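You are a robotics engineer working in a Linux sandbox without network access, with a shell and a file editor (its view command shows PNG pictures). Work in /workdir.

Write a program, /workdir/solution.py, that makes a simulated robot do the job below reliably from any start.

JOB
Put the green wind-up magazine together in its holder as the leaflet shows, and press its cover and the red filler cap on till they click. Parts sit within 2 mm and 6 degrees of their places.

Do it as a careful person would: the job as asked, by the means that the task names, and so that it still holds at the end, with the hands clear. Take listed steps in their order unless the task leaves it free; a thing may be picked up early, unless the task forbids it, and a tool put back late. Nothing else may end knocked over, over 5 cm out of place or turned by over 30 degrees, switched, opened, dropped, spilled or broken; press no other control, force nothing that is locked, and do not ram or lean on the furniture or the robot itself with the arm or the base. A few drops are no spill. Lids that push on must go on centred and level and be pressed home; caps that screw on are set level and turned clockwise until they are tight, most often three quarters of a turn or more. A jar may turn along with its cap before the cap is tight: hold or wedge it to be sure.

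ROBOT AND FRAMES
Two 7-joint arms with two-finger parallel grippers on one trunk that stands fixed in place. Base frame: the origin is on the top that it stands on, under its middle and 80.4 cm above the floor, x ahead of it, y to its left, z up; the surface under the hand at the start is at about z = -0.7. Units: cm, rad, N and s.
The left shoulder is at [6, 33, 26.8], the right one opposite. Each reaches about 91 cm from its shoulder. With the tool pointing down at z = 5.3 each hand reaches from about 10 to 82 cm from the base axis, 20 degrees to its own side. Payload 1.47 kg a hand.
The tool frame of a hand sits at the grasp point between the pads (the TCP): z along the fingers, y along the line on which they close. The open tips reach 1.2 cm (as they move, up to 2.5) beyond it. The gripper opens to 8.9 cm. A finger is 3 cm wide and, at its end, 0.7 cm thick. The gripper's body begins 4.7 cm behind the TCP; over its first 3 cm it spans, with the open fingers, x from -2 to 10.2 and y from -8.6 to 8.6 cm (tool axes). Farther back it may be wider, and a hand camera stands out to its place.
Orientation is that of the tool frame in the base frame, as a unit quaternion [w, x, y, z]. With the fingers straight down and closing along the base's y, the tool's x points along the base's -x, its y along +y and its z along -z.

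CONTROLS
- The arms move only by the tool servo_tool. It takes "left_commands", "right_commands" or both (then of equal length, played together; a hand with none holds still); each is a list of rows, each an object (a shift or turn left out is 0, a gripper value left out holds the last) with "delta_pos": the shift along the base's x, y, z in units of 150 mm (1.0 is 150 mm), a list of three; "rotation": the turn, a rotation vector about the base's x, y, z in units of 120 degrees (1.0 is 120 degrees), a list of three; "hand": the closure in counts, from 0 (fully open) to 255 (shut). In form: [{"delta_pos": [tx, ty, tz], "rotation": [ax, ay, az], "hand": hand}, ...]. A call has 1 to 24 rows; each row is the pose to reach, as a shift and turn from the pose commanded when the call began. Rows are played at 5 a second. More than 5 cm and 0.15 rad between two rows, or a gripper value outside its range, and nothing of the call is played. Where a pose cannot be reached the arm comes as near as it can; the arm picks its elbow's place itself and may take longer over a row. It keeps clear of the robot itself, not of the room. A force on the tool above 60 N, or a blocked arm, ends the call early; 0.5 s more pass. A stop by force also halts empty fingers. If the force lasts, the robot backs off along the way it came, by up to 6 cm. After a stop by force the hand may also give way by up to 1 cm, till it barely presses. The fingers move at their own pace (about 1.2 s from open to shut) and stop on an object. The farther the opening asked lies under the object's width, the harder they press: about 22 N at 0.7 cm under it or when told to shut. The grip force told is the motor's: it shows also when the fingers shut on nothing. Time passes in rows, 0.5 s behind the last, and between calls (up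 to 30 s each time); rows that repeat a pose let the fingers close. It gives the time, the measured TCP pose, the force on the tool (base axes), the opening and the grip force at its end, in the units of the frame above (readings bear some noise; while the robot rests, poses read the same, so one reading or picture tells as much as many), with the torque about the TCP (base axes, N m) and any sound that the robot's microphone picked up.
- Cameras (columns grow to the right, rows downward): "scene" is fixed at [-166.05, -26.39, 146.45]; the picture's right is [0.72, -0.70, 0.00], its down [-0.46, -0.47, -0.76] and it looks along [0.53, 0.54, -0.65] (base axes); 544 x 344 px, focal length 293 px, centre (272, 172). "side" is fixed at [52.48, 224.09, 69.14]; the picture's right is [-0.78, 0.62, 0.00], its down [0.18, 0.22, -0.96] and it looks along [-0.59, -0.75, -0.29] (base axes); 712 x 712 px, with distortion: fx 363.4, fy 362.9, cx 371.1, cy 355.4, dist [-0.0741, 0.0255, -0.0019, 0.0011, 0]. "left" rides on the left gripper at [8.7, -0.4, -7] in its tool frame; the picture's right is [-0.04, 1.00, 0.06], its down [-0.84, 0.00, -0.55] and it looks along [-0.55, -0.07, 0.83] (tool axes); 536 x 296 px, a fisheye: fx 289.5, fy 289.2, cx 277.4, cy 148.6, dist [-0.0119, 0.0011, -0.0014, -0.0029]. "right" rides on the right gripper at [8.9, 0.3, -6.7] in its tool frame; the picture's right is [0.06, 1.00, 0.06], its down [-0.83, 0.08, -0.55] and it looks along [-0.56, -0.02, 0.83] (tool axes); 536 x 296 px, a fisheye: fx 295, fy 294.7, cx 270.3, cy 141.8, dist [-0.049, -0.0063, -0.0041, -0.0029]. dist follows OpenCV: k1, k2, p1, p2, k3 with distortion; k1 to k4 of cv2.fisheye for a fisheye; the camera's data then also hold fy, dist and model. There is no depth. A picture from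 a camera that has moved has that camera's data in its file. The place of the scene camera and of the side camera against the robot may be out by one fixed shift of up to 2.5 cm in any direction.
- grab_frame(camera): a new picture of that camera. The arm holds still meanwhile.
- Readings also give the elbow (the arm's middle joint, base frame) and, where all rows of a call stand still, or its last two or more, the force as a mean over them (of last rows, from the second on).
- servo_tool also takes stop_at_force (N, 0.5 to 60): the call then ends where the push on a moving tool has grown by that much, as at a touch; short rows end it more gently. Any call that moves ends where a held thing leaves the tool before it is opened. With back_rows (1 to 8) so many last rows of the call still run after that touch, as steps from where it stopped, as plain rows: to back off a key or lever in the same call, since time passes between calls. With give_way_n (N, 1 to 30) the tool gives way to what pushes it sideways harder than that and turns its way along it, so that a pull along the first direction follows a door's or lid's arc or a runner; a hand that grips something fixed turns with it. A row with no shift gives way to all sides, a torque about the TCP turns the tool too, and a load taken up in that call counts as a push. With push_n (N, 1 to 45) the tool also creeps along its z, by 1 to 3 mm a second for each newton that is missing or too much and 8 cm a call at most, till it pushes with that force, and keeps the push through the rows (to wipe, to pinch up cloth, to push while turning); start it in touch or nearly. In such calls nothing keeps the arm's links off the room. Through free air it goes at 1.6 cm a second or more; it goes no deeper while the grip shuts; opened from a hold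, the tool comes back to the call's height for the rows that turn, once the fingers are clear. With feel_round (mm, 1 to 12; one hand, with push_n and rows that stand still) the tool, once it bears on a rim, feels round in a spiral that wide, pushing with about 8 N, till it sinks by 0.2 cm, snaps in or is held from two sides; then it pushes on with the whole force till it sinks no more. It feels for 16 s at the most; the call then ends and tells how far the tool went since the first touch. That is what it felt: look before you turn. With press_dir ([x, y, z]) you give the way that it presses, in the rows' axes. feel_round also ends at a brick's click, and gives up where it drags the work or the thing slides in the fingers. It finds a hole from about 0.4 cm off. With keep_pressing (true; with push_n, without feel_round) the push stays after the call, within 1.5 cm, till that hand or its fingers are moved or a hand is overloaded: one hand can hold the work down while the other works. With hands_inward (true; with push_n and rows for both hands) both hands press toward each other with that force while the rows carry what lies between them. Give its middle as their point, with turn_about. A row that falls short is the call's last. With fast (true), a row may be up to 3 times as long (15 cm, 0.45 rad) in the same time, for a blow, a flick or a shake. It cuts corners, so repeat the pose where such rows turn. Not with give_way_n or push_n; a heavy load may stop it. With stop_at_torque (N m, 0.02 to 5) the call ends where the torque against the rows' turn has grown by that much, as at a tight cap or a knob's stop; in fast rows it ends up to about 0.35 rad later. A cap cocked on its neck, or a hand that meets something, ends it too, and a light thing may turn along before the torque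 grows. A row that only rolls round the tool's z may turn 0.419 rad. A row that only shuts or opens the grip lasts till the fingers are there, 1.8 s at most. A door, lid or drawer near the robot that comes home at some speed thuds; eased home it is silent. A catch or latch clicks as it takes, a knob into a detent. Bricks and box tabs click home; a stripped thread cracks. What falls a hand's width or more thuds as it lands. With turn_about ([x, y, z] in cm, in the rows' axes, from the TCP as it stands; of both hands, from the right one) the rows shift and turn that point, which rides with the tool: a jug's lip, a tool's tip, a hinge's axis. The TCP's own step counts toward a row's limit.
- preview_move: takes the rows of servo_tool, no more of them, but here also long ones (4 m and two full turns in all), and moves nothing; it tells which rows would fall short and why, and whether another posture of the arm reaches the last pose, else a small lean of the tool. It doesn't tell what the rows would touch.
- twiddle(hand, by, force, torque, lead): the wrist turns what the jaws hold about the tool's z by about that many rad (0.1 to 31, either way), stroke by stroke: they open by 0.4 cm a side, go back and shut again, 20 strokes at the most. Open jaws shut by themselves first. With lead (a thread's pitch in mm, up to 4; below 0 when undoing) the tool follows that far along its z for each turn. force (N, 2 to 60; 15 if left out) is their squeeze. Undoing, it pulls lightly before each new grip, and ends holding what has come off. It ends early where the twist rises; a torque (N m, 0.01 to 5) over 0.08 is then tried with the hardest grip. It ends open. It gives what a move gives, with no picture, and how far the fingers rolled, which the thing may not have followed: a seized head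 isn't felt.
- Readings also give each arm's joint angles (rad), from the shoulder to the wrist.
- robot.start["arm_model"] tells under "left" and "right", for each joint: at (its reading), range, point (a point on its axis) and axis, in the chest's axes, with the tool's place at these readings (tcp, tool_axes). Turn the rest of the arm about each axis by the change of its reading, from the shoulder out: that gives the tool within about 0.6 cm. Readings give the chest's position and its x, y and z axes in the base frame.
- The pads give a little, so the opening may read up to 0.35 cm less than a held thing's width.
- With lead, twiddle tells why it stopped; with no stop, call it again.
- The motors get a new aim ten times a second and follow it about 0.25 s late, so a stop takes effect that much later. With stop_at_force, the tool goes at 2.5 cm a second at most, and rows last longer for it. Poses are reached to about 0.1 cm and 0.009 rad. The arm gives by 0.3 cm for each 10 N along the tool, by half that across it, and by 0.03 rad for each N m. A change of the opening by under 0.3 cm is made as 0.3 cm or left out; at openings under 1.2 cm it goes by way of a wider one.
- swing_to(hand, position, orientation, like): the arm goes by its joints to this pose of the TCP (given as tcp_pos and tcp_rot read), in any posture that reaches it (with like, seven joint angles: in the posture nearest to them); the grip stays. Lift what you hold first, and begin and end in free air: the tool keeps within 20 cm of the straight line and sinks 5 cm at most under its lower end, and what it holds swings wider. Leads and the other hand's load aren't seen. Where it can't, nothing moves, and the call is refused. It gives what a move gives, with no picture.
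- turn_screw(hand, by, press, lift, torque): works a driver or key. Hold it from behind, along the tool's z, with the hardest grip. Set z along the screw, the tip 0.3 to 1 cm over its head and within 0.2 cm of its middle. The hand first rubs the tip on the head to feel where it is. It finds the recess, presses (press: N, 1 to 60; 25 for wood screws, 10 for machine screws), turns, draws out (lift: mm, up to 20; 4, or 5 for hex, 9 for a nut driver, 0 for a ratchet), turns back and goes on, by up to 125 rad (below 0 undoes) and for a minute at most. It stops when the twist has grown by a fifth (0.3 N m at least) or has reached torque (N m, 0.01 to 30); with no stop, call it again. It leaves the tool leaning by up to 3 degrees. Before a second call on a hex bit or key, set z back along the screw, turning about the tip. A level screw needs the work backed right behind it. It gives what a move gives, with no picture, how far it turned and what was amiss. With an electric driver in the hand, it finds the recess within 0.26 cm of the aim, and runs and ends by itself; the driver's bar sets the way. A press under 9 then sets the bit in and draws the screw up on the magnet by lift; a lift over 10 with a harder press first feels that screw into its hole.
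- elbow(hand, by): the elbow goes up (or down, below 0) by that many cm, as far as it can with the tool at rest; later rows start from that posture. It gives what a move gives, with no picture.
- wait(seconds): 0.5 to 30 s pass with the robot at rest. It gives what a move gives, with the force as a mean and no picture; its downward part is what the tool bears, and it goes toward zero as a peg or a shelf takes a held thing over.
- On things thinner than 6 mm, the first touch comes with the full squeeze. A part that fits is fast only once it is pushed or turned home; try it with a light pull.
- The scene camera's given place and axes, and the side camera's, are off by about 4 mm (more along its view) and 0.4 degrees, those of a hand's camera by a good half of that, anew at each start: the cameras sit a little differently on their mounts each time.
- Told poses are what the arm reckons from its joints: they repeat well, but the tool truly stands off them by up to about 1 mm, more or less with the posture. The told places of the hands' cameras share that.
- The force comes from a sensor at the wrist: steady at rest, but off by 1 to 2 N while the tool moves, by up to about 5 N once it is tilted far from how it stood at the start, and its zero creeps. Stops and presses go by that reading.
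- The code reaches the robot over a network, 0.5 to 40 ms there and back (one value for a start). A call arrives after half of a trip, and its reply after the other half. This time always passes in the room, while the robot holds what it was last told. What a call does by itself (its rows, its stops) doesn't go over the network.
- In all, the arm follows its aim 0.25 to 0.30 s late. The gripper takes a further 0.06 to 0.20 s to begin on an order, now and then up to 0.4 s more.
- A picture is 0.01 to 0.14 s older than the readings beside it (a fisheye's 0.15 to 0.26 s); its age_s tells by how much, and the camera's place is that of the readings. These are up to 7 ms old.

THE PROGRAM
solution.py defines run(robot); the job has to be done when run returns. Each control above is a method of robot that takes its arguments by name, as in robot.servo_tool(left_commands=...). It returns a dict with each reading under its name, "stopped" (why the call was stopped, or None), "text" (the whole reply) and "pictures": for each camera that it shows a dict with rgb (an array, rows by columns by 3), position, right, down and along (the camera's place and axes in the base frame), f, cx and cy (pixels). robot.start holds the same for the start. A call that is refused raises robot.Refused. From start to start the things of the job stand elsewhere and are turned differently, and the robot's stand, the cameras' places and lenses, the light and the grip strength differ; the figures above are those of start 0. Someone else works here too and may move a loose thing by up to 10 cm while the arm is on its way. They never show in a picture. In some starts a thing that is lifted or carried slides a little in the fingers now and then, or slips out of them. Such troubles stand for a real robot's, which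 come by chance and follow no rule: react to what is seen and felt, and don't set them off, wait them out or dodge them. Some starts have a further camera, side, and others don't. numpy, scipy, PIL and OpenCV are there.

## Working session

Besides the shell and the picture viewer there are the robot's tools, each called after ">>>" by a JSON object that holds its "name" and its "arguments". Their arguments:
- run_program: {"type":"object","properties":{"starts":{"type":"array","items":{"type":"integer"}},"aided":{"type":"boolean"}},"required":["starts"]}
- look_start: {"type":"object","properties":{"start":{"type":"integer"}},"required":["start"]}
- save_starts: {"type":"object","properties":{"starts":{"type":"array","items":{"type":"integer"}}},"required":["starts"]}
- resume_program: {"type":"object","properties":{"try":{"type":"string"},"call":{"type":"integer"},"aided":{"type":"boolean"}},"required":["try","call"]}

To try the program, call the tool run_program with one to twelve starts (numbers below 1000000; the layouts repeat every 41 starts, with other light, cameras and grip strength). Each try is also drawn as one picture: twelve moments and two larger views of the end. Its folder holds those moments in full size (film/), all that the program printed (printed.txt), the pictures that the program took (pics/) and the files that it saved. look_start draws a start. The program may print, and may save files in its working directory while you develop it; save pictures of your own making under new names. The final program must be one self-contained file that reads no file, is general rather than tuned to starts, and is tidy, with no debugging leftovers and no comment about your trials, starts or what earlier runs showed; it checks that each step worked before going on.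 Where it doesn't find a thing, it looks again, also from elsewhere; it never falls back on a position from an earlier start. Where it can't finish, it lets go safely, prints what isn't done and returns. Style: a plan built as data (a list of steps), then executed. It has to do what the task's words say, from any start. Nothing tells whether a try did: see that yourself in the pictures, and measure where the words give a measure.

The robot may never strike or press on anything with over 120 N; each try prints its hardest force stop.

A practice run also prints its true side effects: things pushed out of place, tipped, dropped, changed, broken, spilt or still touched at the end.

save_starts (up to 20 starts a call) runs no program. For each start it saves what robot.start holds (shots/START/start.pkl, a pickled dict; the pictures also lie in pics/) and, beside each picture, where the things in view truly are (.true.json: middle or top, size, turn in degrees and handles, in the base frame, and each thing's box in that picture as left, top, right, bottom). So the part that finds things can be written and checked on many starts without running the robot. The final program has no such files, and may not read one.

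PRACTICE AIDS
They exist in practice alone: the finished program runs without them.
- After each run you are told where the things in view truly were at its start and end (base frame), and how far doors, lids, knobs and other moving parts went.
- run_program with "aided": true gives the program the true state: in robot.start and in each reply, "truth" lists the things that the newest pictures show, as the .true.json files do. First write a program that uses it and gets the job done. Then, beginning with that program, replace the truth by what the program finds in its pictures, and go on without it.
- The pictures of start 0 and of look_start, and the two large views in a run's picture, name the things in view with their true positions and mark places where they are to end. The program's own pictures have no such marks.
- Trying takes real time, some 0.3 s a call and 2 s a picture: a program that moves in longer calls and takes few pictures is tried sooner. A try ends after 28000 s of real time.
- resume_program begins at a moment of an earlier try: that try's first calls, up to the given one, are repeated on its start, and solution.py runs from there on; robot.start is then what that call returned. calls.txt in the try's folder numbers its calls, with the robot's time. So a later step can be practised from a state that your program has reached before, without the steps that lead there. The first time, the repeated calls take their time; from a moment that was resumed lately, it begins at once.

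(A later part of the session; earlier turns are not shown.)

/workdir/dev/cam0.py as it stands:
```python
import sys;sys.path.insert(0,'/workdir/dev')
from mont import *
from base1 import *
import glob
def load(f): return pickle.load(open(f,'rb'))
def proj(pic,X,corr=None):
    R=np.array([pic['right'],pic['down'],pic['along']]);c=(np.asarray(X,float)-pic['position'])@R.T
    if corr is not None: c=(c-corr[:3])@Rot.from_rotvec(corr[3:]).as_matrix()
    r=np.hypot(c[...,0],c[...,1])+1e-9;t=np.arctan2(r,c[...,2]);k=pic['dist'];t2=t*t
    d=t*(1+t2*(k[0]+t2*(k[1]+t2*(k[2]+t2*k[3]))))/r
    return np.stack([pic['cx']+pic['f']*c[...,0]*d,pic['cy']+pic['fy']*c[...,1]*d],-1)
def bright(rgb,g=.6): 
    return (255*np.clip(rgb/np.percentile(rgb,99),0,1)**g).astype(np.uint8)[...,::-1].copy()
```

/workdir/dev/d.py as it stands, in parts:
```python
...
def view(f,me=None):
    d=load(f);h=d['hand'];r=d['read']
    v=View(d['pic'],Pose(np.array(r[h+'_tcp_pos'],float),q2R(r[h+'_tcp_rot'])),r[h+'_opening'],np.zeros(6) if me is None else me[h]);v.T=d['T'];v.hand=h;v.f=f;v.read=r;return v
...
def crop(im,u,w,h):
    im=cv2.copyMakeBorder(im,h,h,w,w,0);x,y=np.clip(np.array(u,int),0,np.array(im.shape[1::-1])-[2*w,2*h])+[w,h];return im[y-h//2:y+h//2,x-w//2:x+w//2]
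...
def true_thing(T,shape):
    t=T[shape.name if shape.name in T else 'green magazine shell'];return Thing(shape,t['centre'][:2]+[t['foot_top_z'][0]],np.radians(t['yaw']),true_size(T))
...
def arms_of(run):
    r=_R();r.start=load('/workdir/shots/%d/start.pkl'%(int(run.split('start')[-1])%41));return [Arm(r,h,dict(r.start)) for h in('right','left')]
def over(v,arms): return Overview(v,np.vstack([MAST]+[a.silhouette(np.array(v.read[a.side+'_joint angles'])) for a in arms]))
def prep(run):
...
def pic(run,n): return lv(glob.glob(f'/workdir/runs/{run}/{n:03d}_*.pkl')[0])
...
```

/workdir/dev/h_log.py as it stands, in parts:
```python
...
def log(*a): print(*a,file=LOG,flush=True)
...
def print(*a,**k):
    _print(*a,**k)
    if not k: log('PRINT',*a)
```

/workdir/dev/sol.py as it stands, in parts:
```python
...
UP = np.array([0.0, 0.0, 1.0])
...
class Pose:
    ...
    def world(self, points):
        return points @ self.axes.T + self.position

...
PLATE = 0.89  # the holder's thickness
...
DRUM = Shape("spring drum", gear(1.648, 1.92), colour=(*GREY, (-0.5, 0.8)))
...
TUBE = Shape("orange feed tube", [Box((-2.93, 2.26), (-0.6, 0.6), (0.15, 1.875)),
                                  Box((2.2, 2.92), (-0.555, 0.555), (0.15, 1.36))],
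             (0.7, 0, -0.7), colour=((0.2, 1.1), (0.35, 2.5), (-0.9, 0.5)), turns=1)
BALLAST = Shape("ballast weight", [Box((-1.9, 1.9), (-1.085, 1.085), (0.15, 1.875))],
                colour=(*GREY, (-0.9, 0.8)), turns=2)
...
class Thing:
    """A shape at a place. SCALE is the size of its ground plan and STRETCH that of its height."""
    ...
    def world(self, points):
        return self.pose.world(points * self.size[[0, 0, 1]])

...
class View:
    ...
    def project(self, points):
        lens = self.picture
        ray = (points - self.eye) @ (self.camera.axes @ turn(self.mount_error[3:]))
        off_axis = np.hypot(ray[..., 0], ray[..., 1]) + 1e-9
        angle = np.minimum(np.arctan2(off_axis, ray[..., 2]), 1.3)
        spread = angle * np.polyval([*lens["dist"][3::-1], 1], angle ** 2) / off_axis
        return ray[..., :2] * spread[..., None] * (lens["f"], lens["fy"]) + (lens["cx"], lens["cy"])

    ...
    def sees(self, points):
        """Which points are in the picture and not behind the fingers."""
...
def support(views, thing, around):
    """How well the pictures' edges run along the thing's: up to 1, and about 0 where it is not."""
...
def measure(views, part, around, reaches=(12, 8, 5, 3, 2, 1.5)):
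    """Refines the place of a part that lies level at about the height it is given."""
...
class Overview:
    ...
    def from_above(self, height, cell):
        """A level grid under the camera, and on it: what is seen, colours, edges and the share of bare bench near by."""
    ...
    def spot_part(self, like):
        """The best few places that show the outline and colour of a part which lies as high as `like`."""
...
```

>>> {"name": "run_program", "arguments": {"starts": [48,72,76,68,73,71,75,74,52,69,56,70], "aided": true}}

```text
start 48: the program ran to its end; ended at 747 s after 487 calls; force stops 0; side effects: none; picture: runs/018_start48/film.png
truly, at the start (base frame, cm): winding wheel middle [42.3, 45.3, 0.6], turned -80.0 degrees; spring drum middle [7.5, 59.8, 0.6], turned -143.0 degrees; idler gear middle [16.4, 34.5, 0.6], turned -109.0 degrees; feed gear middle [37.2, 53.7, 0.6], turned 70.0 degrees; orange feed tube middle [30.1, 23.8, 0.6], turned 62.0 degrees; ballast weight middle [16.8, 13.3, 0.6], turned 65.0 degrees; green magazine cover middle [27.1, 70.1, 0.5], turned -19.0 degrees; red filler cap middle [21.3, 24.0, 0.5], turned 15.0 degrees; yellow pellet bottle middle [39.9, 14.5, 6.8], turned 25.0 degrees; brass thumb nut middle [28.0, -4.8, 5.2], turned -88.0 degrees; black crank middle [28.8, -13.2, 5.9], turned -88.0 degrees; grey loader cover middle [28.7, -12.0, 3.9], turned -88.0 degrees; blue loader body middle [28.8, -12.6, 3.4], turned -88.0 degrees; wooden roof middle [6.9, 86.4, 1.7], turned 7.0 degrees; brass thumb nut middle [28.6, -19.1, 5.2], turned -88.0 degrees; loader leaflet middle [64.2, -10.6, 14.4], turned -88.0 degrees
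truly, at the end (base frame, cm): orange feed tube middle [28.8, 36.2, 1.9], turned -88.0 degrees; green magazine cover middle [26.6, 42.5, 2.5], turned -88.0 degrees; red filler cap middle [26.6, 36.9, 3.8], turned 105.0 degrees
Trying to seat the ballast weight: the ballast weight was not found.
Trying to seat the ballast weight: the ballast weight is not where it was seen.
Trying to seat the ballast weight: the ballast weight was not found.
The magazine is assembled.

start 72: the program ran to its end; ended at 173 s after 116 calls; force stops 0; side effects: none; picture: runs/018_start72/film.png
truly, at the start (base frame, cm): winding wheel middle [19.4, 19.7, -0.1], turned 95.0 degrees; spring drum middle [36.5, 66.0, -0.1], turned 165.0 degrees; idler gear middle [12.8, 51.9, -0.1], turned -122.0 degrees; feed gear middle [37.4, 35.8, -0.1], turned -94.0 degrees; orange feed tube middle [22.2, 26.9, -0.1], turned 24.0 degrees; ballast weight middle [21.5, 64.0, -0.1], turned -12.0 degrees; green magazine cover middle [33.3, 46.7, -0.2], turned -76.0 degrees; red filler cap middle [12.0, 45.1, -0.2], turned 34.0 degrees; yellow pellet bottle middle [37.6, 19.6, 6.2], turned 177.0 degrees; brass thumb nut middle [28.8, -4.0, 4.2], turned -83.0 degrees; wooden roof middle [3.8, 80.3, 1.3], turned -17.0 degrees; black crank middle [30.1, -11.7, 4.8], turned -83.0 degrees; grey loader cover middle [30.0, -10.5, 3.0], turned -83.0 degrees; blue loader body middle [30.0, -11.1, 2.5], turned -83.0 degrees; brass thumb nut middle [30.3, -17.1, 4.2], turned -83.0 degrees; loader leaflet middle [65.2, -6.4, 12.7], turned -83.0 degrees
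truly, at the end (base frame, cm): winding wheel middle [19.4, 19.7, -0.1], turned 95.0 degrees; spring drum middle [36.5, 66.0, -0.1], turned 165.0 degrees; idler gear middle [12.8, 51.9, -0.1], turned -122.0 degrees; feed gear middle [37.4, 35.8, -0.1], turned -94.0 degrees; orange feed tube middle [22.2, 26.9, -0.1], turned 24.0 degrees; ballast weight middle [21.5, 64.0, -0.1], turned -12.0 degrees; green magazine cover middle [33.3, 46.7, -0.2], turned -76.0 degrees; red filler cap middle [12.0, 45.1, -0.2], turned 34.0 degrees
Trying to calibrate the cameras: the right camera could not be calibrated on the holder.
Trying to calibrate the cameras: the right camera could not be calibrated on the holder.
Trying to calibrate the cameras: the right camera could not be calibrated on the holder.
Not done: calibrate the cameras; seat the spring drum; seat the winding wheel; seat the idler gear; seat the feed gear; seat the orange feed tube; seat the ballast weight; lay the cover on; press the cover till it clicks; set the filler cap in; press the filler cap till it clicks.

start 76: the program ran to its end; ended at 1132 s after 721 calls; force stops 0; side effects: none; picture: runs/018_start76/film.png
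truly, at the start (base frame, cm): winding wheel middle [19.9, 41.3, 0.0], turned 87.0 degrees; spring drum middle [11.1, 47.4, 0.0], turned 84.0 degrees; idler gear middle [25.7, 26.4, 0.0], turned -74.0 degrees; feed gear middle [35.2, 66.4, 0.0], turned 110.0 degrees; orange feed tube middle [20.8, 50.2, 0.0], turned -168.0 degrees; ballast weight middle [34.4, 50.4, 0.0], turned 56.0 degrees; green magazine cover middle [47.8, 33.7, -0.1], turned 75.0 degrees; red filler cap middle [21.3, 26.9, -0.1], turned 81.0 degrees; pen pot middle [44.3, 9.9, 4.2], turned -104.0 degrees; brass thumb nut middle [30.6, -9.0, 4.9], turned -91.0 degrees; black crank middle [30.8, -17.3, 5.6], turned -91.0 degrees; grey loader cover middle [30.9, -16.1, 3.5], turned -91.0 degrees; wooden roof middle [17.8, 77.7, 1.2], turned 11.0 degrees; loader leaflet middle [69.2, -16.9, 12.4], turned -91.0 degrees; blue loader body middle [30.8, -16.7, 3.0], turned -91.0 degrees; brass thumb nut middle [30.3, -23.2, 4.9], turned -91.0 degrees
truly, at the end (base frame, cm): winding wheel middle [32.0, 44.0, 1.4], turned 6.0 degrees; spring drum middle [32.0, 40.0, 1.4], turned -27.0 degrees; feed gear middle [31.9, 34.8, 1.4], turned -32.0 degrees; orange feed tube middle [33.7, 29.8, 1.4], turned -91.0 degrees; ballast weight middle [31.0, 30.3, 1.4], turned 89.0 degrees; green magazine cover middle [31.9, 36.3, 2.1], turned -91.0 degrees; red filler cap middle [31.6, 30.7, 3.4], turned 48.0 degrees
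Trying to seat the spring drum: the spring drum was not found.
Trying to seat the orange feed tube: the orange feed tube does not sit in its place.
Trying to seat the orange feed tube: the orange feed tube does not sit in its place.
The magazine is assembled.

start 68: the program ran to its end; ended at 904 s after 564 calls; force stops 0; side effects: none; picture: runs/018_start68/film.png
truly, at the start (base frame, cm): winding wheel middle [33.6, -12.7, 0.1], turned 139.0 degrees; idler gear middle [17.0, 24.3, 0.1], turned -5.0 degrees; orange feed tube middle [25.4, -0.2, 0.1], turned 136.0 degrees; ballast weight middle [35.8, -23.1, 0.1], turned 60.0 degrees; green magazine cover middle [5.8, -17.2, 0.0], turned 140.0 degrees; red filler cap middle [16.4, 13.5, 0.0], turned -15.0 degrees; yellow pellet bottle middle [49.7, -25.5, 5.7], turned -38.0 degrees; black crank middle [46.6, -43.7, 4.8], turned -51.0 degrees; brass thumb nut middle [41.7, -38.1, 4.2], turned -51.0 degrees; grey loader cover middle [45.9, -42.8, 3.0], turned -51.0 degrees; magazine leaflet middle [41.3, 16.3, 12.3], turned -54.0 degrees; loader leaflet middle [70.9, -22.9, 12.3], turned -51.0 degrees; brass thumb nut middle [49.6, -47.9, 4.2], turned -51.0 degrees; blue loader body middle [46.3, -43.2, 2.6], turned -51.0 degrees; red scrap tray middle [65.3, -47.6, 0.5], turned -31.0 degrees; cracked feed wheel middle [57.6, -55.3, 0.3], turned -90.0 degrees
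truly, at the end (base frame, cm): winding wheel middle [11.2, 0.9, 1.3], turned 178.0 degrees; ballast weight middle [18.1, -9.0, 1.3], turned -51.0 degrees; green magazine cover middle [15.4, -4.4, 1.8], turned -51.0 degrees; red filler cap middle [18.3, -8.4, 3.0], turned -42.0 degrees
Trying to lay the cover on: there is no way to carry the green magazine cover.
The magazine is assembled.

start 73: the program ran to its end; ended at 754 s after 502 calls; force stops 0; side effects: none; picture: runs/018_start73/film.png
truly, at the start (base frame, cm): winding wheel middle [7.8, 22.3, 0.6], turned 3.0 degrees; spring drum middle [41.5, 26.1, 0.6], turned 117.0 degrees; idler gear middle [20.4, -8.0, 0.6], turned -39.0 degrees; feed gear middle [17.1, 9.7, 0.6], turned 43.0 degrees; orange feed tube middle [35.8, -22.0, 0.6], turned -7.0 degrees; ballast weight middle [40.6, -9.6, 0.6], turned 62.0 degrees; green magazine cover middle [45.5, 7.1, 0.5], turned -101.0 degrees; red filler cap middle [13.7, 18.2, 0.5], turned 123.0 degrees; magazine leaflet middle [65.0, 5.2, 14.1], turned -88.0 degrees; yellow pellet bottle middle [25.9, 25.8, 7.0], turned 60.0 degrees; green magazine shell middle [28.6, 3.4, 1.7], turned -89.0 degrees; pen pot middle [51.0, 44.8, 5.0], turned 52.0 degrees; brass thumb nut middle [28.8, -45.3, 5.0], turned -89.0 degrees
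truly, at the end (base frame, cm): winding wheel middle [28.5, 10.8, 1.9], turned 131.0 degrees; spring drum middle [28.6, 7.0, 1.9], turned 118.0 degrees; ballast weight middle [27.8, -2.3, 1.9], turned 91.0 degrees; green magazine cover middle [28.6, 3.4, 2.5], turned -89.0 degrees; red filler cap middle [28.4, -1.9, 3.7], turned 123.0 degrees
Trying to seat the winding wheel: the winding wheel was not found.
The magazine is assembled.

start 71: the program ran to its end; ended at 765 s after 493 calls; force stops 0; side effects: none; picture: runs/018_start71/film.png
truly, at the start (base frame, cm): winding wheel middle [24.0, 27.2, 0.7], turned 114.0 degrees; spring drum middle [35.4, 3.0, 0.7], turned 82.0 degrees; idler gear middle [8.6, 5.8, 0.7], turned 149.0 degrees; feed gear middle [27.0, 6.8, 0.7], turned 172.0 degrees; orange feed tube middle [5.1, 18.4, 0.7], turned -19.0 degrees; ballast weight middle [27.6, 38.4, 0.7], turned 160.0 degrees; green magazine cover middle [12.3, -18.9, 0.5], turned -154.0 degrees; red filler cap middle [34.3, -7.6, 0.5], turned -175.0 degrees; magazine leaflet middle [56.4, -2.5, 12.5], turned -93.0 degrees; green magazine shell middle [19.4, 5.0, 1.8], turned -88.0 degrees
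truly, at the end (base frame, cm): spring drum middle [19.3, 8.4, 2.0], turned 102.0 degrees; orange feed tube middle [21.4, -0.8, 2.0], turned -88.0 degrees; green magazine cover middle [19.4, 5.0, 2.7], turned -88.0 degrees; red filler cap middle [19.5, -0.2, 4.0], turned -143.0 degrees
The magazine is assembled.

start 75: the program ran to its end; ended at 991 s after 640 calls; force stops 0; side effects: none; picture: runs/018_start75/film.png
truly, at the start (base frame, cm): winding wheel middle [32.7, -12.3, 0.2], turned -96.0 degrees; spring drum middle [25.4, 30.0, 0.2], turned -33.0 degrees; idler gear middle [17.0, 44.0, 0.2], turned -28.0 degrees; feed gear middle [6.2, 11.2, 0.2], turned -83.0 degrees; orange feed tube middle [9.1, 19.3, 0.2], turned 76.0 degrees; ballast weight middle [37.0, 44.8, 0.2], turned -13.0 degrees; green magazine cover middle [39.0, -2.7, 0.1], turned 145.0 degrees; red filler cap middle [12.1, 5.1, 0.1], turned -89.0 degrees; yellow pellet bottle middle [38.4, 59.0, 6.4], turned -176.0 degrees; magazine leaflet middle [58.9, 14.3, 13.9], turned -83.0 degrees; green magazine shell middle [22.5, 12.8, 1.4], turned -84.0 degrees
truly, at the end (base frame, cm): winding wheel middle [21.6, 20.0, 1.6], turned -57.0 degrees; spring drum middle [22.0, 16.3, 1.6], turned 71.0 degrees; feed gear middle [22.6, 11.4, 1.6], turned -143.0 degrees; orange feed tube middle [24.9, 7.0, 1.6], turned -84.0 degrees; green magazine cover middle [22.4, 12.8, 2.3], turned -84.0 degrees; red filler cap middle [22.8, 7.5, 3.6], turned -68.0 degrees
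Trying to seat the spring drum: the spring drum was not found.
Trying to seat the orange feed tube: the fingers could not close on the orange feed tube.
Trying to seat the orange feed tube: the orange feed tube was not found.
The magazine is assembled.

start 74: the program ran to its end; ended at 667 s after 455 calls; force stops 0; side effects: none; picture: runs/018_start74/film.png
truly, at the start (base frame, cm): winding wheel middle [31.0, 1.3, 0.6], turned 170.0 degrees; spring drum middle [28.5, 31.9, 0.6], turned 63.0 degrees; idler gear middle [35.0, 24.1, 0.6], turned -145.0 degrees; feed gear middle [32.2, -14.7, 0.6], turned -128.0 degrees; orange feed tube middle [32.0, 15.1, 0.6], turned 165.0 degrees; green magazine cover middle [40.6, 10.7, 0.5], turned 99.0 degrees; red filler cap middle [11.6, 5.1, 0.5], turned -172.0 degrees; pen pot middle [51.3, 50.9, 4.9], turned 9.0 degrees; magazine leaflet middle [58.8, 10.2, 14.9], turned -90.0 degrees; green magazine shell middle [22.6, 10.0, 1.6], turned -90.0 degrees
truly, at the end (base frame, cm): winding wheel middle [22.5, 17.1, 1.8], turned -175.0 degrees; spring drum middle [22.6, 13.4, 1.8], turned -116.0 degrees; orange feed tube middle [24.3, 4.1, 1.8], turned -90.0 degrees; green magazine cover middle [22.6, 10.0, 2.4], turned -90.0 degrees; red filler cap middle [22.4, 4.8, 3.6], turned -156.0 degrees
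The magazine is assembled.

start 52: the program ran to its end; ended at 989 s after 649 calls; force stops 0; side effects: none; picture: runs/018_start52/film.png
truly, at the start (base frame, cm): winding wheel middle [34.0, 9.0, 0.4], turned -54.0 degrees; spring drum middle [47.7, 40.5, 0.4], turned -32.0 degrees; idler gear middle [18.5, 24.7, 0.4], turned 152.0 degrees; feed gear middle [16.9, 31.8, 0.4], turned -173.0 degrees; orange feed tube middle [40.6, 59.1, 0.4], turned 24.0 degrees; ballast weight middle [22.8, 44.1, 0.4], turned -96.0 degrees; green magazine cover middle [40.0, 35.5, 0.3], turned -94.0 degrees; red filler cap middle [30.5, 21.3, 0.3], turned 134.0 degrees; green magazine shell middle [31.5, 33.9, 1.3], turned -95.0 degrees; magazine leaflet middle [62.2, 31.5, 11.0], turned -96.0 degrees; yellow pellet bottle middle [57.5, 67.4, 5.9], turned -102.0 degrees; brass thumb nut middle [27.2, -11.8, 4.5], turned -95.0 degrees; black crank middle [27.0, -19.0, 5.1], turned -95.0 degrees; grey loader cover middle [27.1, -17.9, 3.3], turned -95.0 degrees; wooden roof middle [27.0, 72.6, 1.5], turned 27.0 degrees; blue loader body middle [27.0, -18.4, 2.9], turned -95.0 degrees
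truly, at the end (base frame, cm): winding wheel middle [32.1, 40.5, 1.5], turned 14.0 degrees; spring drum middle [31.8, 37.1, 1.5], turned -83.0 degrees; feed gear middle [31.5, 32.7, 1.5], turned 17.0 degrees; orange feed tube middle [32.7, 28.4, 1.5], turned -95.0 degrees; ballast weight middle [30.4, 29.0, 1.5], turned 85.0 degrees; green magazine cover middle [31.5, 33.9, 2.1], turned -95.0 degrees; red filler cap middle [31.0, 29.2, 3.3], turned 144.0 degrees
Trying to seat the winding wheel: the winding wheel is not where it was seen.
Trying to seat the feed gear: the feed gear is not in the fingers.
Trying to seat the feed gear: the feed gear is not in the fingers.
Trying to lay the cover on: the green magazine cover was not found.
The magazine is assembled.

start 69: the program ran to its end; ended at 1101 s after 729 calls; force stops 0; side effects: none; picture: runs/018_start69/film.png
truly, at the start (base frame, cm): winding wheel middle [15.7, 1.5, 0.5], turned 128.0 degrees; spring drum middle [20.7, 42.5, 0.5], turned -9.0 degrees; idler gear middle [12.1, 22.1, 0.5], turned -18.0 degrees; feed gear middle [31.9, 11.6, 0.5], turned 56.0 degrees; orange feed tube middle [26.2, -7.8, 0.5], turned -14.0 degrees; ballast weight middle [25.1, 36.3, 0.5], turned 89.0 degrees; green magazine cover middle [41.2, 7.1, 0.4], turned -90.0 degrees; red filler cap middle [19.9, 23.1, 0.3], turned 139.0 degrees; magazine leaflet middle [54.9, 13.8, 12.3], turned -87.0 degrees; green magazine shell middle [23.6, 9.7, 1.4], turned -86.0 degrees; brass thumb nut middle [26.1, -36.1, 4.6], turned -86.0 degrees
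truly, at the end (base frame, cm): winding wheel middle [23.1, 16.6, 1.6], turned 132.0 degrees; spring drum middle [23.3, 13.1, 1.6], turned 43.0 degrees; idler gear middle [22.4, 10.4, 1.6], turned 94.0 degrees; orange feed tube middle [25.6, 4.2, 1.6], turned -86.0 degrees; ballast weight middle [23.0, 4.5, 1.6], turned 94.0 degrees; green magazine cover middle [23.5, 9.7, 2.2], turned -86.0 degrees; red filler cap middle [24.9, 29.5, 0.3], turned 86.0 degrees
Trying to calibrate the cameras: the work was not felt at the height at which it was seen.
Trying to set the filler cap in: there is no way to the red filler cap.
Trying to set the filler cap in: the red filler cap is not in the fingers.
Trying to set the filler cap in: the fingers could not close on the red filler cap.
Trying to set the filler cap in: the fingers could not close on the red filler cap.
Trying to set the filler cap in: the fingers could not close on the red filler cap.
Trying to set the filler cap in: the fingers could not close on the red filler cap.
Trying to set the filler cap in: the fingers could not close on the red filler cap.
Trying to set the filler cap in: the fingers could not close on the red filler cap.
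Trying to set the filler cap in: the fingers could not close on the red filler cap.
Trying to set the filler cap in: the fingers could not close on the red filler cap.
Not done: set the filler cap in; press the filler cap till it clicks.

start 56: the program ran to its end; ended at 749 s after 498 calls; force stops 0; side effects: none; picture: runs/018_start56/film.png
truly, at the start (base frame, cm): winding wheel middle [33.1, 9.3, 0.0], turned -99.0 degrees; spring drum middle [34.1, 17.2, 0.0], turned 11.0 degrees; idler gear middle [10.6, -3.8, 0.0], turned -6.0 degrees; feed gear middle [30.6, 31.2, 0.0], turned -94.0 degrees; orange feed tube middle [4.4, 8.9, 0.0], turned -124.0 degrees; ballast weight middle [16.2, -5.1, 0.0], turned 116.0 degrees; green magazine cover middle [35.9, -5.5, -0.2], turned 63.0 degrees; red filler cap middle [22.2, -22.1, -0.2], turned -30.0 degrees; magazine leaflet middle [55.7, 8.2, 12.0], turned -95.0 degrees; pen pot middle [35.2, -33.7, 4.2], turned -60.0 degrees; yellow pellet bottle middle [20.0, 43.5, 6.2], turned -86.0 degrees; green magazine shell middle [20.5, 8.5, 0.9], turned -95.0 degrees; loader leaflet middle [51.3, -52.5, 12.0], turned -95.0 degrees
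truly, at the end (base frame, cm): winding wheel middle [21.2, 16.1, 1.2], turned -90.0 degrees; spring drum middle [20.8, 12.2, 1.2], turned 21.0 degrees; feed gear middle [20.4, 7.0, 1.2], turned -99.0 degrees; orange feed tube middle [21.8, 2.0, 1.2], turned -95.0 degrees; ballast weight middle [19.1, 2.7, 1.2], turned 85.0 degrees; green magazine cover middle [20.5, 8.4, 1.8], turned -95.0 degrees; red filler cap middle [19.8, 2.9, 3.0], turned -35.0 degrees
The magazine is assembled.

start 70: the program ran to its end; ended at 758 s after 501 calls; force stops 0; side effects: none; picture: runs/018_start70/film.png
truly, at the start (base frame, cm): winding wheel middle [22.8, 12.0, 0.3], turned 6.0 degrees; spring drum middle [7.2, 13.5, 0.3], turned -28.0 degrees; idler gear middle [27.5, -27.6, 0.3], turned 9.0 degrees; feed gear middle [46.0, -9.4, 0.3], turned 9.0 degrees; orange feed tube middle [34.7, -2.7, 0.3], turned -1.0 degrees; ballast weight middle [21.6, 3.8, 0.3], turned -133.0 degrees; green magazine cover middle [13.9, -15.8, 0.1], turned -55.0 degrees; red filler cap middle [0.1, -14.2, 0.1], turned -50.0 degrees; magazine leaflet middle [47.4, 14.6, 12.8], turned -46.0 degrees; yellow pellet bottle middle [39.0, -19.8, 6.1], turned -112.0 degrees; pen pot middle [38.2, -45.9, 4.2], turned 75.0 degrees; green magazine shell middle [20.8, -6.3, 1.3], turned -48.0 degrees
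truly, at the end (base frame, cm): winding wheel middle [15.7, -0.7, 1.5], turned 3.0 degrees; spring drum middle [18.3, -3.5, 1.5], turned -123.0 degrees; feed gear middle [21.7, -7.3, 1.5], turned 67.0 degrees; orange feed tube middle [26.3, -9.6, 1.5], turned -48.0 degrees; green magazine cover middle [20.8, -6.3, 2.1], turned -48.0 degrees; red filler cap middle [24.3, -10.4, 3.4], turned -74.0 degrees
The magazine is assembled.
```

```bash
cd /workdir; python dev/rep.py 018 | cut -c1-330
```

```text
48(L7) calls 487 t 747.0 cpu 70 MB 252 relays 2 ref 0 | ballast was not found.x2 ballast is not where it was seen. The magazine is assembled.
52(L11) calls 645 t 989.1 cpu 83 MB 257 relays 5 ref 4 | wheel is not where it was seen. slide0.40 SLIPx2 feed is not in fingers.x2 cover was not found. The magazine is assembled.
56(L15) calls 498 t 749.4 cpu 45 MB 252 relays 2 ref 0 | The magazine is assembled.
68(L27) calls 563 t 904.5 cpu 85 MB 249 relays 4 ref 1 | re is no way to carry cover. The magazine is assembled.
69(L28) calls 724 t 1100.6 cpu 72 MB 251 relays 12 ref 5 | work was not felt at height at which it was seen. re is no way to cap. SLIP cap is not in fingers. fingers could not close on cap.x8 Not done: set filler cap in; press filler cap 
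70(L29) calls 501 t 758.3 cpu 60 MB 246 relays 3 ref 0 | The magazine is assembled.
71(L30) calls 493 t 764.8 cpu 41 MB 247 relays 3 ref 0 | slide0.30 The magazine is assembled.
72(L31) calls 114 t 172.9 cpu 30 MB 261 relays 0 ref 2 | right camera could not be calibrated on holder.x3 Not done: calibrate cameras; seat drum;
73(L32) calls 500 t 753.6 cpu 61 MB 251 relays 2 ref 2 | wheel was not found. The magazine is assembled.
74(L33) calls 455 t 667.2 cpu 36 MB 252 relays 1 ref 0 | slide0.85 on+0.37 on+0.41 The magazine is assembled.
75(L34) calls 639 t 991.4 cpu 66 MB 247 relays 5 ref 1 | drum was not found. fingers could not close on tube. tube was not found. The magazine is assembled.
76(L35) calls 719 t 1131.8 cpu 87 MB 257 relays 7 ref 2 | drum was not found. idler -0.03,0.20,0.04 tube does not sit in its place.x2 The magazine is assembled.
```

```bash
cd /workdir && dev/sec 018_start69 '===== set the filler' 'END' | grep -v " swing \|support merit" | head -64 | tail -46 | cut -c1-100
```

```text
find_part cap [0.46] true 0.37,-0.76,-0.03
best_move cap right seat=False room 2.6 pitch 0.25
 #525 servo r [21.08,18.64,26.97] F [-0.5,0.3,-0.5] w 3.17 0.1 
 #528 pic 089_cap
support sight_part cap 0.82 true 0.02,-0.08,-0.03
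 #529 servo r [19.45,21.34,5.69] F [-0.7,0.1,-0.2] w 3.19 0.0 
 #531 pic 090_cap
support sight_part cap 0.75 true 0.01,-0.08,-0.03
 #532 servo r [19.42,21.62,4.78] F [-0.1,-0.1,-0.3] w 3.17 0.2 
 #533 servo r [19.54,22.05,2.82] F [-0.5,-0.1,-0.3] w 3.17 0.1 
lower pick 0.01 xy [-0.051 -0.007]
 #534 servo r [19.55,22.05,2.82] F [-0.6,0.1,-0.3] w 1.75 20.0 
 #536 pic 091_cap
measure_grip [-0.001 -0.001 0.016] w 0.00
 #537 servo r [19.54,22.05,7.25] F [-0.4,0.1,-0.6] w 1.75 19.9 
 #542 servo r [23.86,23.44,4.99] F [-0.1,0.0,-0.4] w 0.0 15.9 {'stopped': 'stopped in row 11 (right 
 #543 servo r [23.84,23.49,2.38] F [-1.0,-1.1,2.1] w 0.0 16.3 
lower put_down -0.45 xy [0.006 0.014]
PRINT the cap is not in the fingers.
 #544 servo r [23.76,23.47,10.62] F [0.2,0.5,0.1] w 0.0 15.8 
route right [27. 25. 19.] room 1.1 n1
 #546 servo r [26.84,25.13,19.0] F [0.0,0.6,-0.3] w 8.88 0.0 
 #548 pic 092_cap
find_part cap [0.29] true -0.41,-0.54,-0.03 TILT 180
REFUSED 
 #549 preview SHORT the arm would meet the other arm; short by 0.
 #556 pic 093_cap
find_part cap [0.37] true -0.19,-0.69,-0.03 TILT 180
 #562 pic 094_cap
 #566 pic 095_cap
route right [22. 24. 12.] room -0.1 n6
REFUSED 
REFUSED 
 #568 preview SHORT the arm would meet the other arm; short by 2.
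 #577 pic 096_cap
best_lie 5 views 1 guesses 0.00 [22.631 23.506 -0.498 1.633 0.964 0.926 0.086 0.028] true 2.47,6.29,
best_move cap left seat=False room 2.6 pitch 0.25
 #578 servo l [22.69,19.02,17.85] F [0.2,0.4,0.2] w 3.07 0.1 
 #581 pic 097_cap
support sight_part cap 0.68 true -0.01,0.09,-0.03 TILT 180
 #582 servo l [26.11,28.74,5.86] F [0.1,-0.1,-0.3] w 3.07 0.1 
 #584 pic 098_cap
support sight_part cap 0.53 true -0.05,0.07,-0.03 TILT 180
 #585 servo l [25.92,28.92,4.84] F [0.1,-0.1,-0.2] w 3.07 0.1 
 #586 servo l [25.58,29.33,2.93] F [0.0,0.2,-0.1] w 3.07 0.0 
lower pick -0.01 xy [-0.01 0.035]
```

```bash
cd /workdir; dev/sec 018_start72 '===== calibrate' 'PRINT' | grep -v " swing " | cut -c1-110; echo; dev/sec 018_start69 '===== calibrate' 'PRINT' | grep -v " swing \| pic " | tail -12| cut -c1-110; echo; dev/sec 018_start76 '===== seat the orange' '===== seat the ball' | grep "best_move\|lower\|seat off\|PRINT\|inhand\|check_seated\|RESULT\|sight_holder" | cut -c1-80
```

```text
===== calibrate the cameras #55
 #59 pic 010_cal
 #62 pic 011_cal
 #65 pic 012_cal
 #68 pic 013_cal
 #74 pic 014_cal
 #77 pic 015_cal
 #80 pic 016_cal
calibrate 7 views 0.55 [23.701 43.596 0.122 -1.457 1.001 0.927] true -0.00,0.00,-0.22 yaw 0 me [-0.008 0.094 -
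support calibrate shell 0.51 
support calibrate shell 0.35 
 #83 servo l [36.01,59.14,3.88] F [-0.1,0.1,0.0] w 8.88 0.0 
 #84 servo l [36.01,59.14,3.88] F [-0.2,0.1,0.1] w 0.0 21.2 
 #85 servo l [36.01,59.14,1.47] F [0.1,-0.1,0.0] w 0.0 21.2 FORCE
lower touch -0.25 xy [-0.012 0.046]
 #86 servo l [36.02,59.1,6.34] F [-0.2,0.0,-0.2] w 0.0 21.2 
 #89 servo l [22.88,50.63,6.68] F [0.0,0.1,0.1] w 0.0 21.4 
 #90 servo l [22.92,50.7,4.31] F [-0.2,-0.1,0.2] w 0.0 22.0 FORCE
lower touch -0.17 xy [0.028 0.027]
 #91 servo l [22.91,50.68,9.09] F [-0.2,-0.2,-0.1] w 0.0 21.1 
calibrate 7 views 0.55 [23.701 43.596 -0.106 -1.457 1.005 0.956] true -0.00,0.00,0.01 yaw 0 me [-0.012 0.104 -
REFUSED 
REFUSED 
 #98 preview SHORT the arm would meet the other arm; short by 1.
 #101 pic 017_cal
PRINT the right camera could not be calibrated on the holder.

===== calibrate the cameras #46
calibrate 7 views 0.63 [23.562 9.71 0.469 -1.501 0.961 0.909] true 0.04,-0.01,0.03 yaw 0 me [-0.019 -0.054 0.5
support calibrate shell 0.59 
support calibrate shell 0.43 
 #79 servo l [33.03,17.41,4.25] F [0.0,0.0,0.2] w 8.88 0.0 
 #80 servo l [33.04,17.4,4.25] F [-0.1,-0.1,0.1] w 0.0 16.1 
 #81 servo l [33.06,17.39,3.77] F [-0.2,0.0,0.3] w 0.0 14.7 FORCE
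 #82 servo l [33.06,17.39,3.77] F [-0.4,0.2,0.5] w 0.0 14.5 FORCE
lower touch 1.68 xy [0.007 0.004]
 #83 servo l [33.02,17.41,6.68] F [-0.5,0.0,-0.1] w 0.0 15.8 
PRINT the work was not felt at the height at which it was seen.

best_move tube left seat=False room 2.8 pitch 0.25
lower pick 0.02 xy [0.013 0.003]
lower put_down 0.00 xy [-0.038 -0.031]
best_move tube left seat=True room 3.0 pitch 0.00
lower pick -0.03 xy [-0.023 0.026]
 inhand true -0.01,-0.02,0.08 yaw -0
sight_holder [ 0.026 0.077 -0.001 -0.003]
lower insert 0.05 xy [ 0.04 -0.004]
lower touch 0.03 xy [ 0.057 -0.045]
sight_holder [-0.014 -0.033 0. -0. ]
measure seat off [-0.288 -0.007 0.034] yaw 0.001
support check_seated tube 0.66 true -0.01,-0.32,-0.01 yaw 0
PRINT the tube does not sit in its place.
best_move tube left seat=False room 1.8 pitch 0.00
lower pick -0.02 xy [-0.057 -0.05 ]
lower put_down 0.09 xy [0.042 0.012]
best_move tube left seat=True room 2.3 pitch 0.00
lower pick -0.02 xy [-0.023 0.001]
 inhand true -0.04,-0.05,0.00 yaw -0
sight_holder [-0.037 0.084 -0.003 -0.001]
lower insert 0.04 xy [0.014 0.004]
lower touch 0.05 xy [0.071 0.037]
sight_holder [-0.006 -0.029 -0. 0.001]
measure seat off [-0.236 -0.013 0.051] yaw -0.002
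support check_seated tube 0.68 true -0.07,-0.28,-0.02 yaw 0
PRINT the tube does not sit in its place.
best_move tube left seat=False room 1.6 pitch 0.00
lower pick 0.05 xy [ 0.004 -0.005]
lower put_down 0.01 xy [-0.032 0.05 ]
best_move tube left seat=True room 2.4 pitch 0.00
lower pick 0.05 xy [-0.012 0.015]
 inhand true -0.03,-0.06,0.01 yaw -0
sight_holder [-0.062 0.04 -0. 0.001]
lower insert -0.01 xy [ 0.029 -0.007]
lower touch 0.05 xy [0.015 0.026]
sight_holder [ 0.032 0.009 -0.002 -0. ]
measure seat off [-0.002 0.006 0.052] yaw -0.001
support check_seated tube 0.81 true -0.00,-0.03,-0.03 yaw 0
RESULT true 0.01,0.03,0.03 yaw -0
```

```bash
cd /workdir && python - <<'E'
import glob,re,numpy as np
for f in sorted(glob.glob('runs/01[68]_*/log.txt')):
    L=open(f).read().split('===== seat the orange')
    if len(L)<2: continue
    L=L[1].split('=====')[0].splitlines()
    for i,l in enumerate(L):
        if l.startswith('lower insert') and 'stop_at_force' in L[i+1] and not L[i+2].startswith('lower'):
            P=[np.array(eval(re.search(r'\[.*?\]',x).group())) for x in(L[i-1],L[i+1],L[i+2])];F=re.search(r'F (\[.*?\])',L[i+1]).group(1)
            off=[x for x in L[i:] if 'seat off' in x][:1];row=re.search(r'stopped in row (\d+)',L[i+1])
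            print(f[5:16],'moved %.2f'%np.hypot(*(P[1]-P[0])[:2]),F,row and row.group(1),off and off[0][17:40])
E
grep -m1 -A3 "lower insert" <(sed -n '/===== seat the orange/,$p' runs/018_start76/log.txt) | cut -c1-420; python - <<'E'
import json
t=json.load(open('/workdir/shots/0/pics/'+[f for f in __import__('os').listdir('/workdir/shots/0/pics') if 'true' in f and 'right' in f][0]));print({k:(v if k!='things' else [x for x in v if 'tube' in x['name']]) for k,v in t.items()})
E
```

```text
016_start47 moved 0.14 [-0.2, 0.7, 0.2] None [-0.15  -0.01   0.035] 
016_start63 moved 0.09 [-0.1, -0.4, 0.1] None [-0.151 -0.019  0.019] 
016_start65 moved 0.10 [0.6, -0.3, 0.5] None [-0.141 -0.003  0.056] 
016_start74 moved 0.13 [0.2, 0.1, 0.4] None [ 0.09  -0.019  0.017] 
016_start78 moved 0.12 [-0.1, -0.7, 0.0] 5 [-0.138 -0.007  0.014] 
018_start48 moved 0.12 [-0.3, -0.1, 0.8] 6 [ 0.036 -0.005  0.032] 
018_start52 moved 0.14 [-0.1, -0.5, 0.5] 7 [ 0.128 -0.021  0.064] 
018_start56 moved 0.12 [-0.3, -0.7, 0.4] 7 [-0.009 -0.009  0.061] 
018_start68 moved 0.21 [0.3, -1.1, -0.4] 9 [ 0.048 -0.048  0.017] 
018_start69 moved 0.10 [-0.4, -0.6, 0.2] 8 [ 0.057 -0.036  0.073] 
018_start70 moved 0.15 [0.8, -0.4, 0.1] 9 [ 0.002 -0.011  0.046] 
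018_start71 moved 0.16 [-0.1, -0.7, -0.1] 6 [0.015 0.005 0.029] yaw
018_start73 moved 0.13 [-0.2, -0.2, 0.2] 11 [-0.019 -0.03   0.014] 
018_start74 moved 0.14 [0.2, -0.4, 0.5] 7 [ 0.023 -0.016  0.052] 
018_start75 moved 0.20 [-0.7, -1.2, 0.6] 10 [-0.042 -0.024  0.048] 
018_start76 moved 0.13 [-0.1, -1.0, 0.5] 6 [-0.288 -0.007  0.034] 
018_start76 moved 0.11 [0.1, -0.7, 0.7] 7 [-0.236 -0.013  0.051] 
018_start76 moved 0.16 [0.2, -0.4, 0.0] 8 [-0.002  0.006  0.052] 
lower insert 0.05 xy [ 0.04  -0.004] (0.0s)
  #416 t646.5 servo l [33.71, 29.89, 3.84] F [-0.1, -1.0, 0.5] w 1.28 27.8 {'stop_at_force': 3.5} {'stopped': "stopped in row 6 (left hand): the force on the tool changed by as much as was asked; the commanded pose now lies on the row's line, as far along as the tool got", 'stopped in row 6 (left hand)': "the force on the tool changed by as much as was asked; the commanded pose now lies on the row's line, as far alon
  #417 t647.8 servo l [33.71, 29.89, 3.83] F [0.1, -0.1, 0.6] w 1.89 0.1  
  #418 t649.4 servo l [33.65, 29.87, 7.02] F [0.4, -0.3, 0.8] w 1.89 0.1  
{'time_s': 0.0, 'things': [{'name': 'orange feed tube', 'centre': [33.7, -20.6, 0.3], 'size': [6.0, 1.2, 1.8], 'yaw': -168.0, 'tilt': 0, 'foot_top_z': [-0.7, 1.2], 'box': [107, -72, 152, -18]}]}
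```

```bash
cd /workdir; dev/sec 018_start69 'work was not felt' '=====' | grep "FORCE\|lower" | cut -c1-70; grep "find_part feed" runs/018_start69/log.txt; grep "find_part spring" runs/018_start7[56]/log.txt | cut -c5-90; echo; dev/sec 018_start75 '===== seat the orange' 'not found' | grep -v " swing \| pic \|merit" | cut -c1-90 | head -24; echo;  dev/sec 018_start74 '===== lay' '===== press' | grep -A40 measure_grip | grep -v " swing \| pic \|merit\|servo" | cut -c1-90 | head -14
```

```text
 #119 servo l [34.0,3.38,2.05] F [-0.1,-0.3,0.4] w 0.0 14.1 FORCE
lower touch -0.04 xy [-0.02 -0.033]
 #124 servo l [23.36,12.99,4.8] F [-0.3,-0.1,0.5] w 0.0 14.9 FORCE
lower touch 0.02 xy [ 0.029 -0.057]
 #162 servo r [13.54,9.09,2.06] F [0.3,0.0,0.3] w 0.0 14.3 FORCE
lower touch 0.04 xy [-0.039 -0.02 ]
find_part feed gear [0.67] true 0.15,-0.20,0.06 (1.1s)
find_part feed gear [0.58] true 0.21,-0.39,-0.03 (0.1s)
/018_start75/log.txt:find_part spring drum [0.31] true -11.30,-14.99,0.53 (2.0s)
/018_start75/log.txt:find_part spring drum [0.27] true -13.15,-27.76,-0.04 (0.1s)
/018_start75/log.txt:find_part spring drum [0.26] true -13.15,-27.76,-0.04 (0.3s)
/018_start75/log.txt:find_part spring drum [0.53] true 0.06,0.05,-0.04 (1.0s)
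/018_start75/log.txt:find_part spring drum [0.63] true 0.16,-0.02,-0.04 (0.1s)
/018_start75/log.txt:find_part spring drum [0.68] true 0.14,-0.05,-0.04 (0.1s)
/018_start76/log.txt:find_part spring drum [0.51] true 0.03,-0.27,-0.44 (1.7s)
/018_start76/log.txt:find_part spring drum [0.15] true -7.37,0.67,-0.04 (0.2s)
/018_start76/log.txt:find_part spring drum [0.27] true 0.20,-0.28,-0.04 (0.4s)
/018_start76/log.txt:find_part spring drum [0.50] true 0.17,-0.17,-0.04 (1.1s)
/018_start76/log.txt:find_part spring drum [0.67] true 0.09,-0.31,-0.04 (0.1s)
/018_start76/log.txt:find_part spring drum [0.65] true 0.09,-0.14,-0.05 (0.1s)

===== seat the tube #373
find_part tube [0.25] true -0.43,-32.43,-0.07 yaw -99
find_part tube [0.34] true -8.52,-31.27,-0.07 yaw -99
best_move tube left seat=False room 0.7 pitch -0.48
 #389 servo l [23.05,48.26,15.19] F [-0.5,0.1,0.1] w 2.61 0.1 
support sight_part tube 0.32 true -7.96,-31.51,-0.04 yaw -97
 #394 servo l [21.92,50.18,5.15] F [-0.3,0.1,-0.3] w 2.61 0.1 
support sight_part tube 0.33 true -7.53,-31.61,-0.04 yaw -96
 #397 servo l [21.04,50.33,4.25] F [-0.5,0.2,-0.2] w 2.61 0.1 
 #398 servo l [20.74,50.38,3.76] F [-0.8,-0.1,0.6] w 2.61 0.0 FORCE
 #399 servo l [20.81,50.46,3.78] F [-0.6,0.0,1.0] w 2.61 0.0 FORCE
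lower pick 1.26 xy [0.733 0.016]
 #400 servo l [20.7,50.41,3.76] F [-0.4,0.3,-0.2] w 3.21 0.0 
PRINT the fingers could not close on the tube.
 #401 servo l [20.76,50.33,10.16] F [-0.3,0.2,-0.1] w 3.21 0.1 
 #406 servo l [19.87,49.28,18.87] F [-0.2,0.1,-0.2] w 8.88 0.1 
find_part tube [0.27] true 5.80,-33.26,-0.04 yaw -99
find_part tube [0.27] true 5.80,-33.26,-0.04 yaw -99
PRINT the tube was not found.

measure_grip [-0.007 0.022 -0.015] w 0.02
route left [30. 12. 6.] room 0.9 n2
 inhand true 0.01,-0.07,0.05 yaw -0
sight_holder [-0.012 -0.041 -0.002 0. ]
lower insert 0.37 xy [-0.024 -0.04 ]
 inhand true -0.01,0.01,-0.03 yaw -0
lower insert 0.41 xy [0.026 0.011]
lower insert 0.02 xy [0.025 0.04 ]
lower touch -0.02 xy [-0.007 -0.019]
sight_holder [0.007 0.032 0. 0. ]
measure seat off [ 0.105 -0.01 0.174] yaw -0.001
support check_seated cover 0.64 true 0.07,0.11,-0.00 yaw -0
RESULT true -0.03,0.07,0.16 yaw -1
===== press the cover till it clicks #404
```

```bash
cd /workdir && dev/sec 018_start75 '===== survey' '===== cal' | grep "find_part\|calib" | cut -c1-70; cd dev; python - <<'E'
from d import *
a,b=pic('018_start69',7).T,pic('018_start69',24).T
print([(k,a[k]['centre'],b[k]['centre']) for k in a if k in b and a[k].get('centre')!=b[k].get('centre')])
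ims=[]
for n in range(1,9):
    v=pic('018_start75',n)
    if 'cal' in v.f: break
    o=over(v,arms_of('018_start75'));im=bright(v.picture['rgb']).copy();im[v.open==0]//=2
    for sh in(TUBE,DRUM): cv2.circle(im,tuple(int(x) for x in v.project(np.array(pic('018_start75',12).T[sh.name]['centre']))),25,(255,0,255))
    ims.append(cv2.resize(im,(400,220)))
while len(ims)%3: ims.append(ims[0]*0)
cv2.imwrite('c.png',np.vstack([np.hstack(ims[i:i+3]) for i in range(0,len(ims),3)]))
E
```

```text
calibrate 6 views 0.58 [22.444 12.698 -0.442 -1.463 1.021 1. ] true 0.
find_part cover [0.65] true 0.00,0.06,0.53 yaw -1
find_part tube [0.60] true 0.03,-0.01,0.53 yaw -0
find_part cap [0.72] true 0.03,-0.01,0.53
find_part idler [0.52] true 0.08,0.11,0.53
find_part wheel [0.67] true 0.04,0.14,0.53
find_part feed [0.60] true 0.13,-0.11,0.53
find_part drum [0.31] true -11.30,-14.99,0.53
find_part ballast [0.31] true 28.89,47.53,0.53 yaw 77
===== calibrate the cameras #39
[('feed gear', [31.9, 11.6, 0.5], [33.4, 17.2, 0.5]), ('green magazine shell', [23.6, 9.7, 1.4], [23.6, 9.6, 1.4])]
```

View /workdir/dev/c.png

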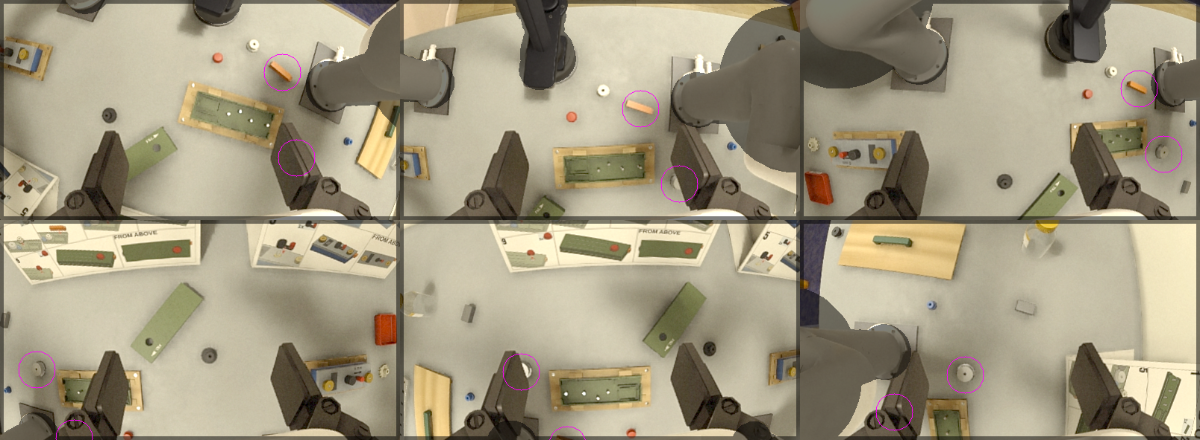

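```bash
cd /workdir/dev
cat > t24.py <<'E'
from d import *
ims=[]
for run,sh in(('018_start75',DRUM),('018_start75',BALLAST),('018_start48',BALLAST)):
    O,h,T=prep('/workdir/runs/'+run);c=np.array(T[sh.name]['centre']);like=Thing(sh,h.world(-PLATE*UP)[2]*UP,0,h.size);row=[];out=[]
    for o in O:
        if not o.view.sees(c[None]).all(): continue
        S=o.spot_part(like);hit=[(k,round(float(m),2),round(float(se),2)) for k,(m,se,p) in enumerate(S) if np.hypot(*(p.position-c)[:2])<.7]
        grid,seen,col,field,bare=o.from_above(round(like.world(sh.solids[0].high)[2],1),.2);i,j=np.unravel_index(np.linalg.norm((grid-c)[...,:2],axis=2).argmin(),seen.shape)
        q=true_thing(T,sh);q.state[2]=like.state[2];measure([o.view],q,[],(3,2,1.5))
        print(sh.name[:7],hit,'top %.2f 12th %.2f'%(S[0][0],S[-1][0]),col[i-2:i+3,j-2:j+3].mean((0,1)),'sup %.2f'%support([o.view],q,[]))
        f=np.linalg.norm(field,axis=2);row.append(np.vstack([cv2.resize(crop(x,(j,i),50,50),(110,110)) for x in((col[...,2]*200+160).clip(0,255).astype(np.uint8),(f*255).astype(np.uint8))]))
    ims+=row
cv2.imwrite('c.png',np.hstack(ims))
E
python t24.py
```

```text
spring  [] top 0.32 12th 0.18 [ 0.21  0.51 -0.63] sup 0.45
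spring  [] top 0.42 12th 0.15 [ 0.03  0.08 -0.7 ] sup 0.48
spring  [(1, 0.44, -0.18)] top 0.45 12th 0.16 [ 0.04  0.04 -0.4 ] sup 0.60
ballast [(0, 0.64, 0.0)] top 0.64 12th 0.30 [ 0.02  0.04 -0.44] sup 0.62
ballast [(1, 0.48, 0.0)] top 0.50 12th 0.27 [ 0.   -0.02 -0.1 ] sup 0.45
ballast [(1, 0.4, 0.0)] top 0.43 12th 0.31 [ 0.11  0.1  -0.82] sup 0.40
ballast [] top 0.36 12th 0.28 [ 0.08  0.08 -0.68] sup 0.39
ballast [] top 0.33 12th 0.24 [ 0.05  0.02 -0.63] sup 0.17
ballast [] top 0.36 12th 0.25 [ 0.05  0.01 -0.65] sup 0.64
ballast [] top 0.38 12th 0.27 [nan nan nan] sup 0.19/workdir/dev/t24.py:10: RuntimeWarning: Mean of empty slice.
  print(sh.name[:7],hit,'top %.2f 12th %.2f'%(S[0][0],S[-1][0]),col[i-2:i+3,j-2:j+3].mean((0,1)),'sup %.2f'%support([o.view],q,[]))
numpy/_core/_methods.py:136: RuntimeWarning: invalid value encountered in divide
  ret = um.true_divide(
```

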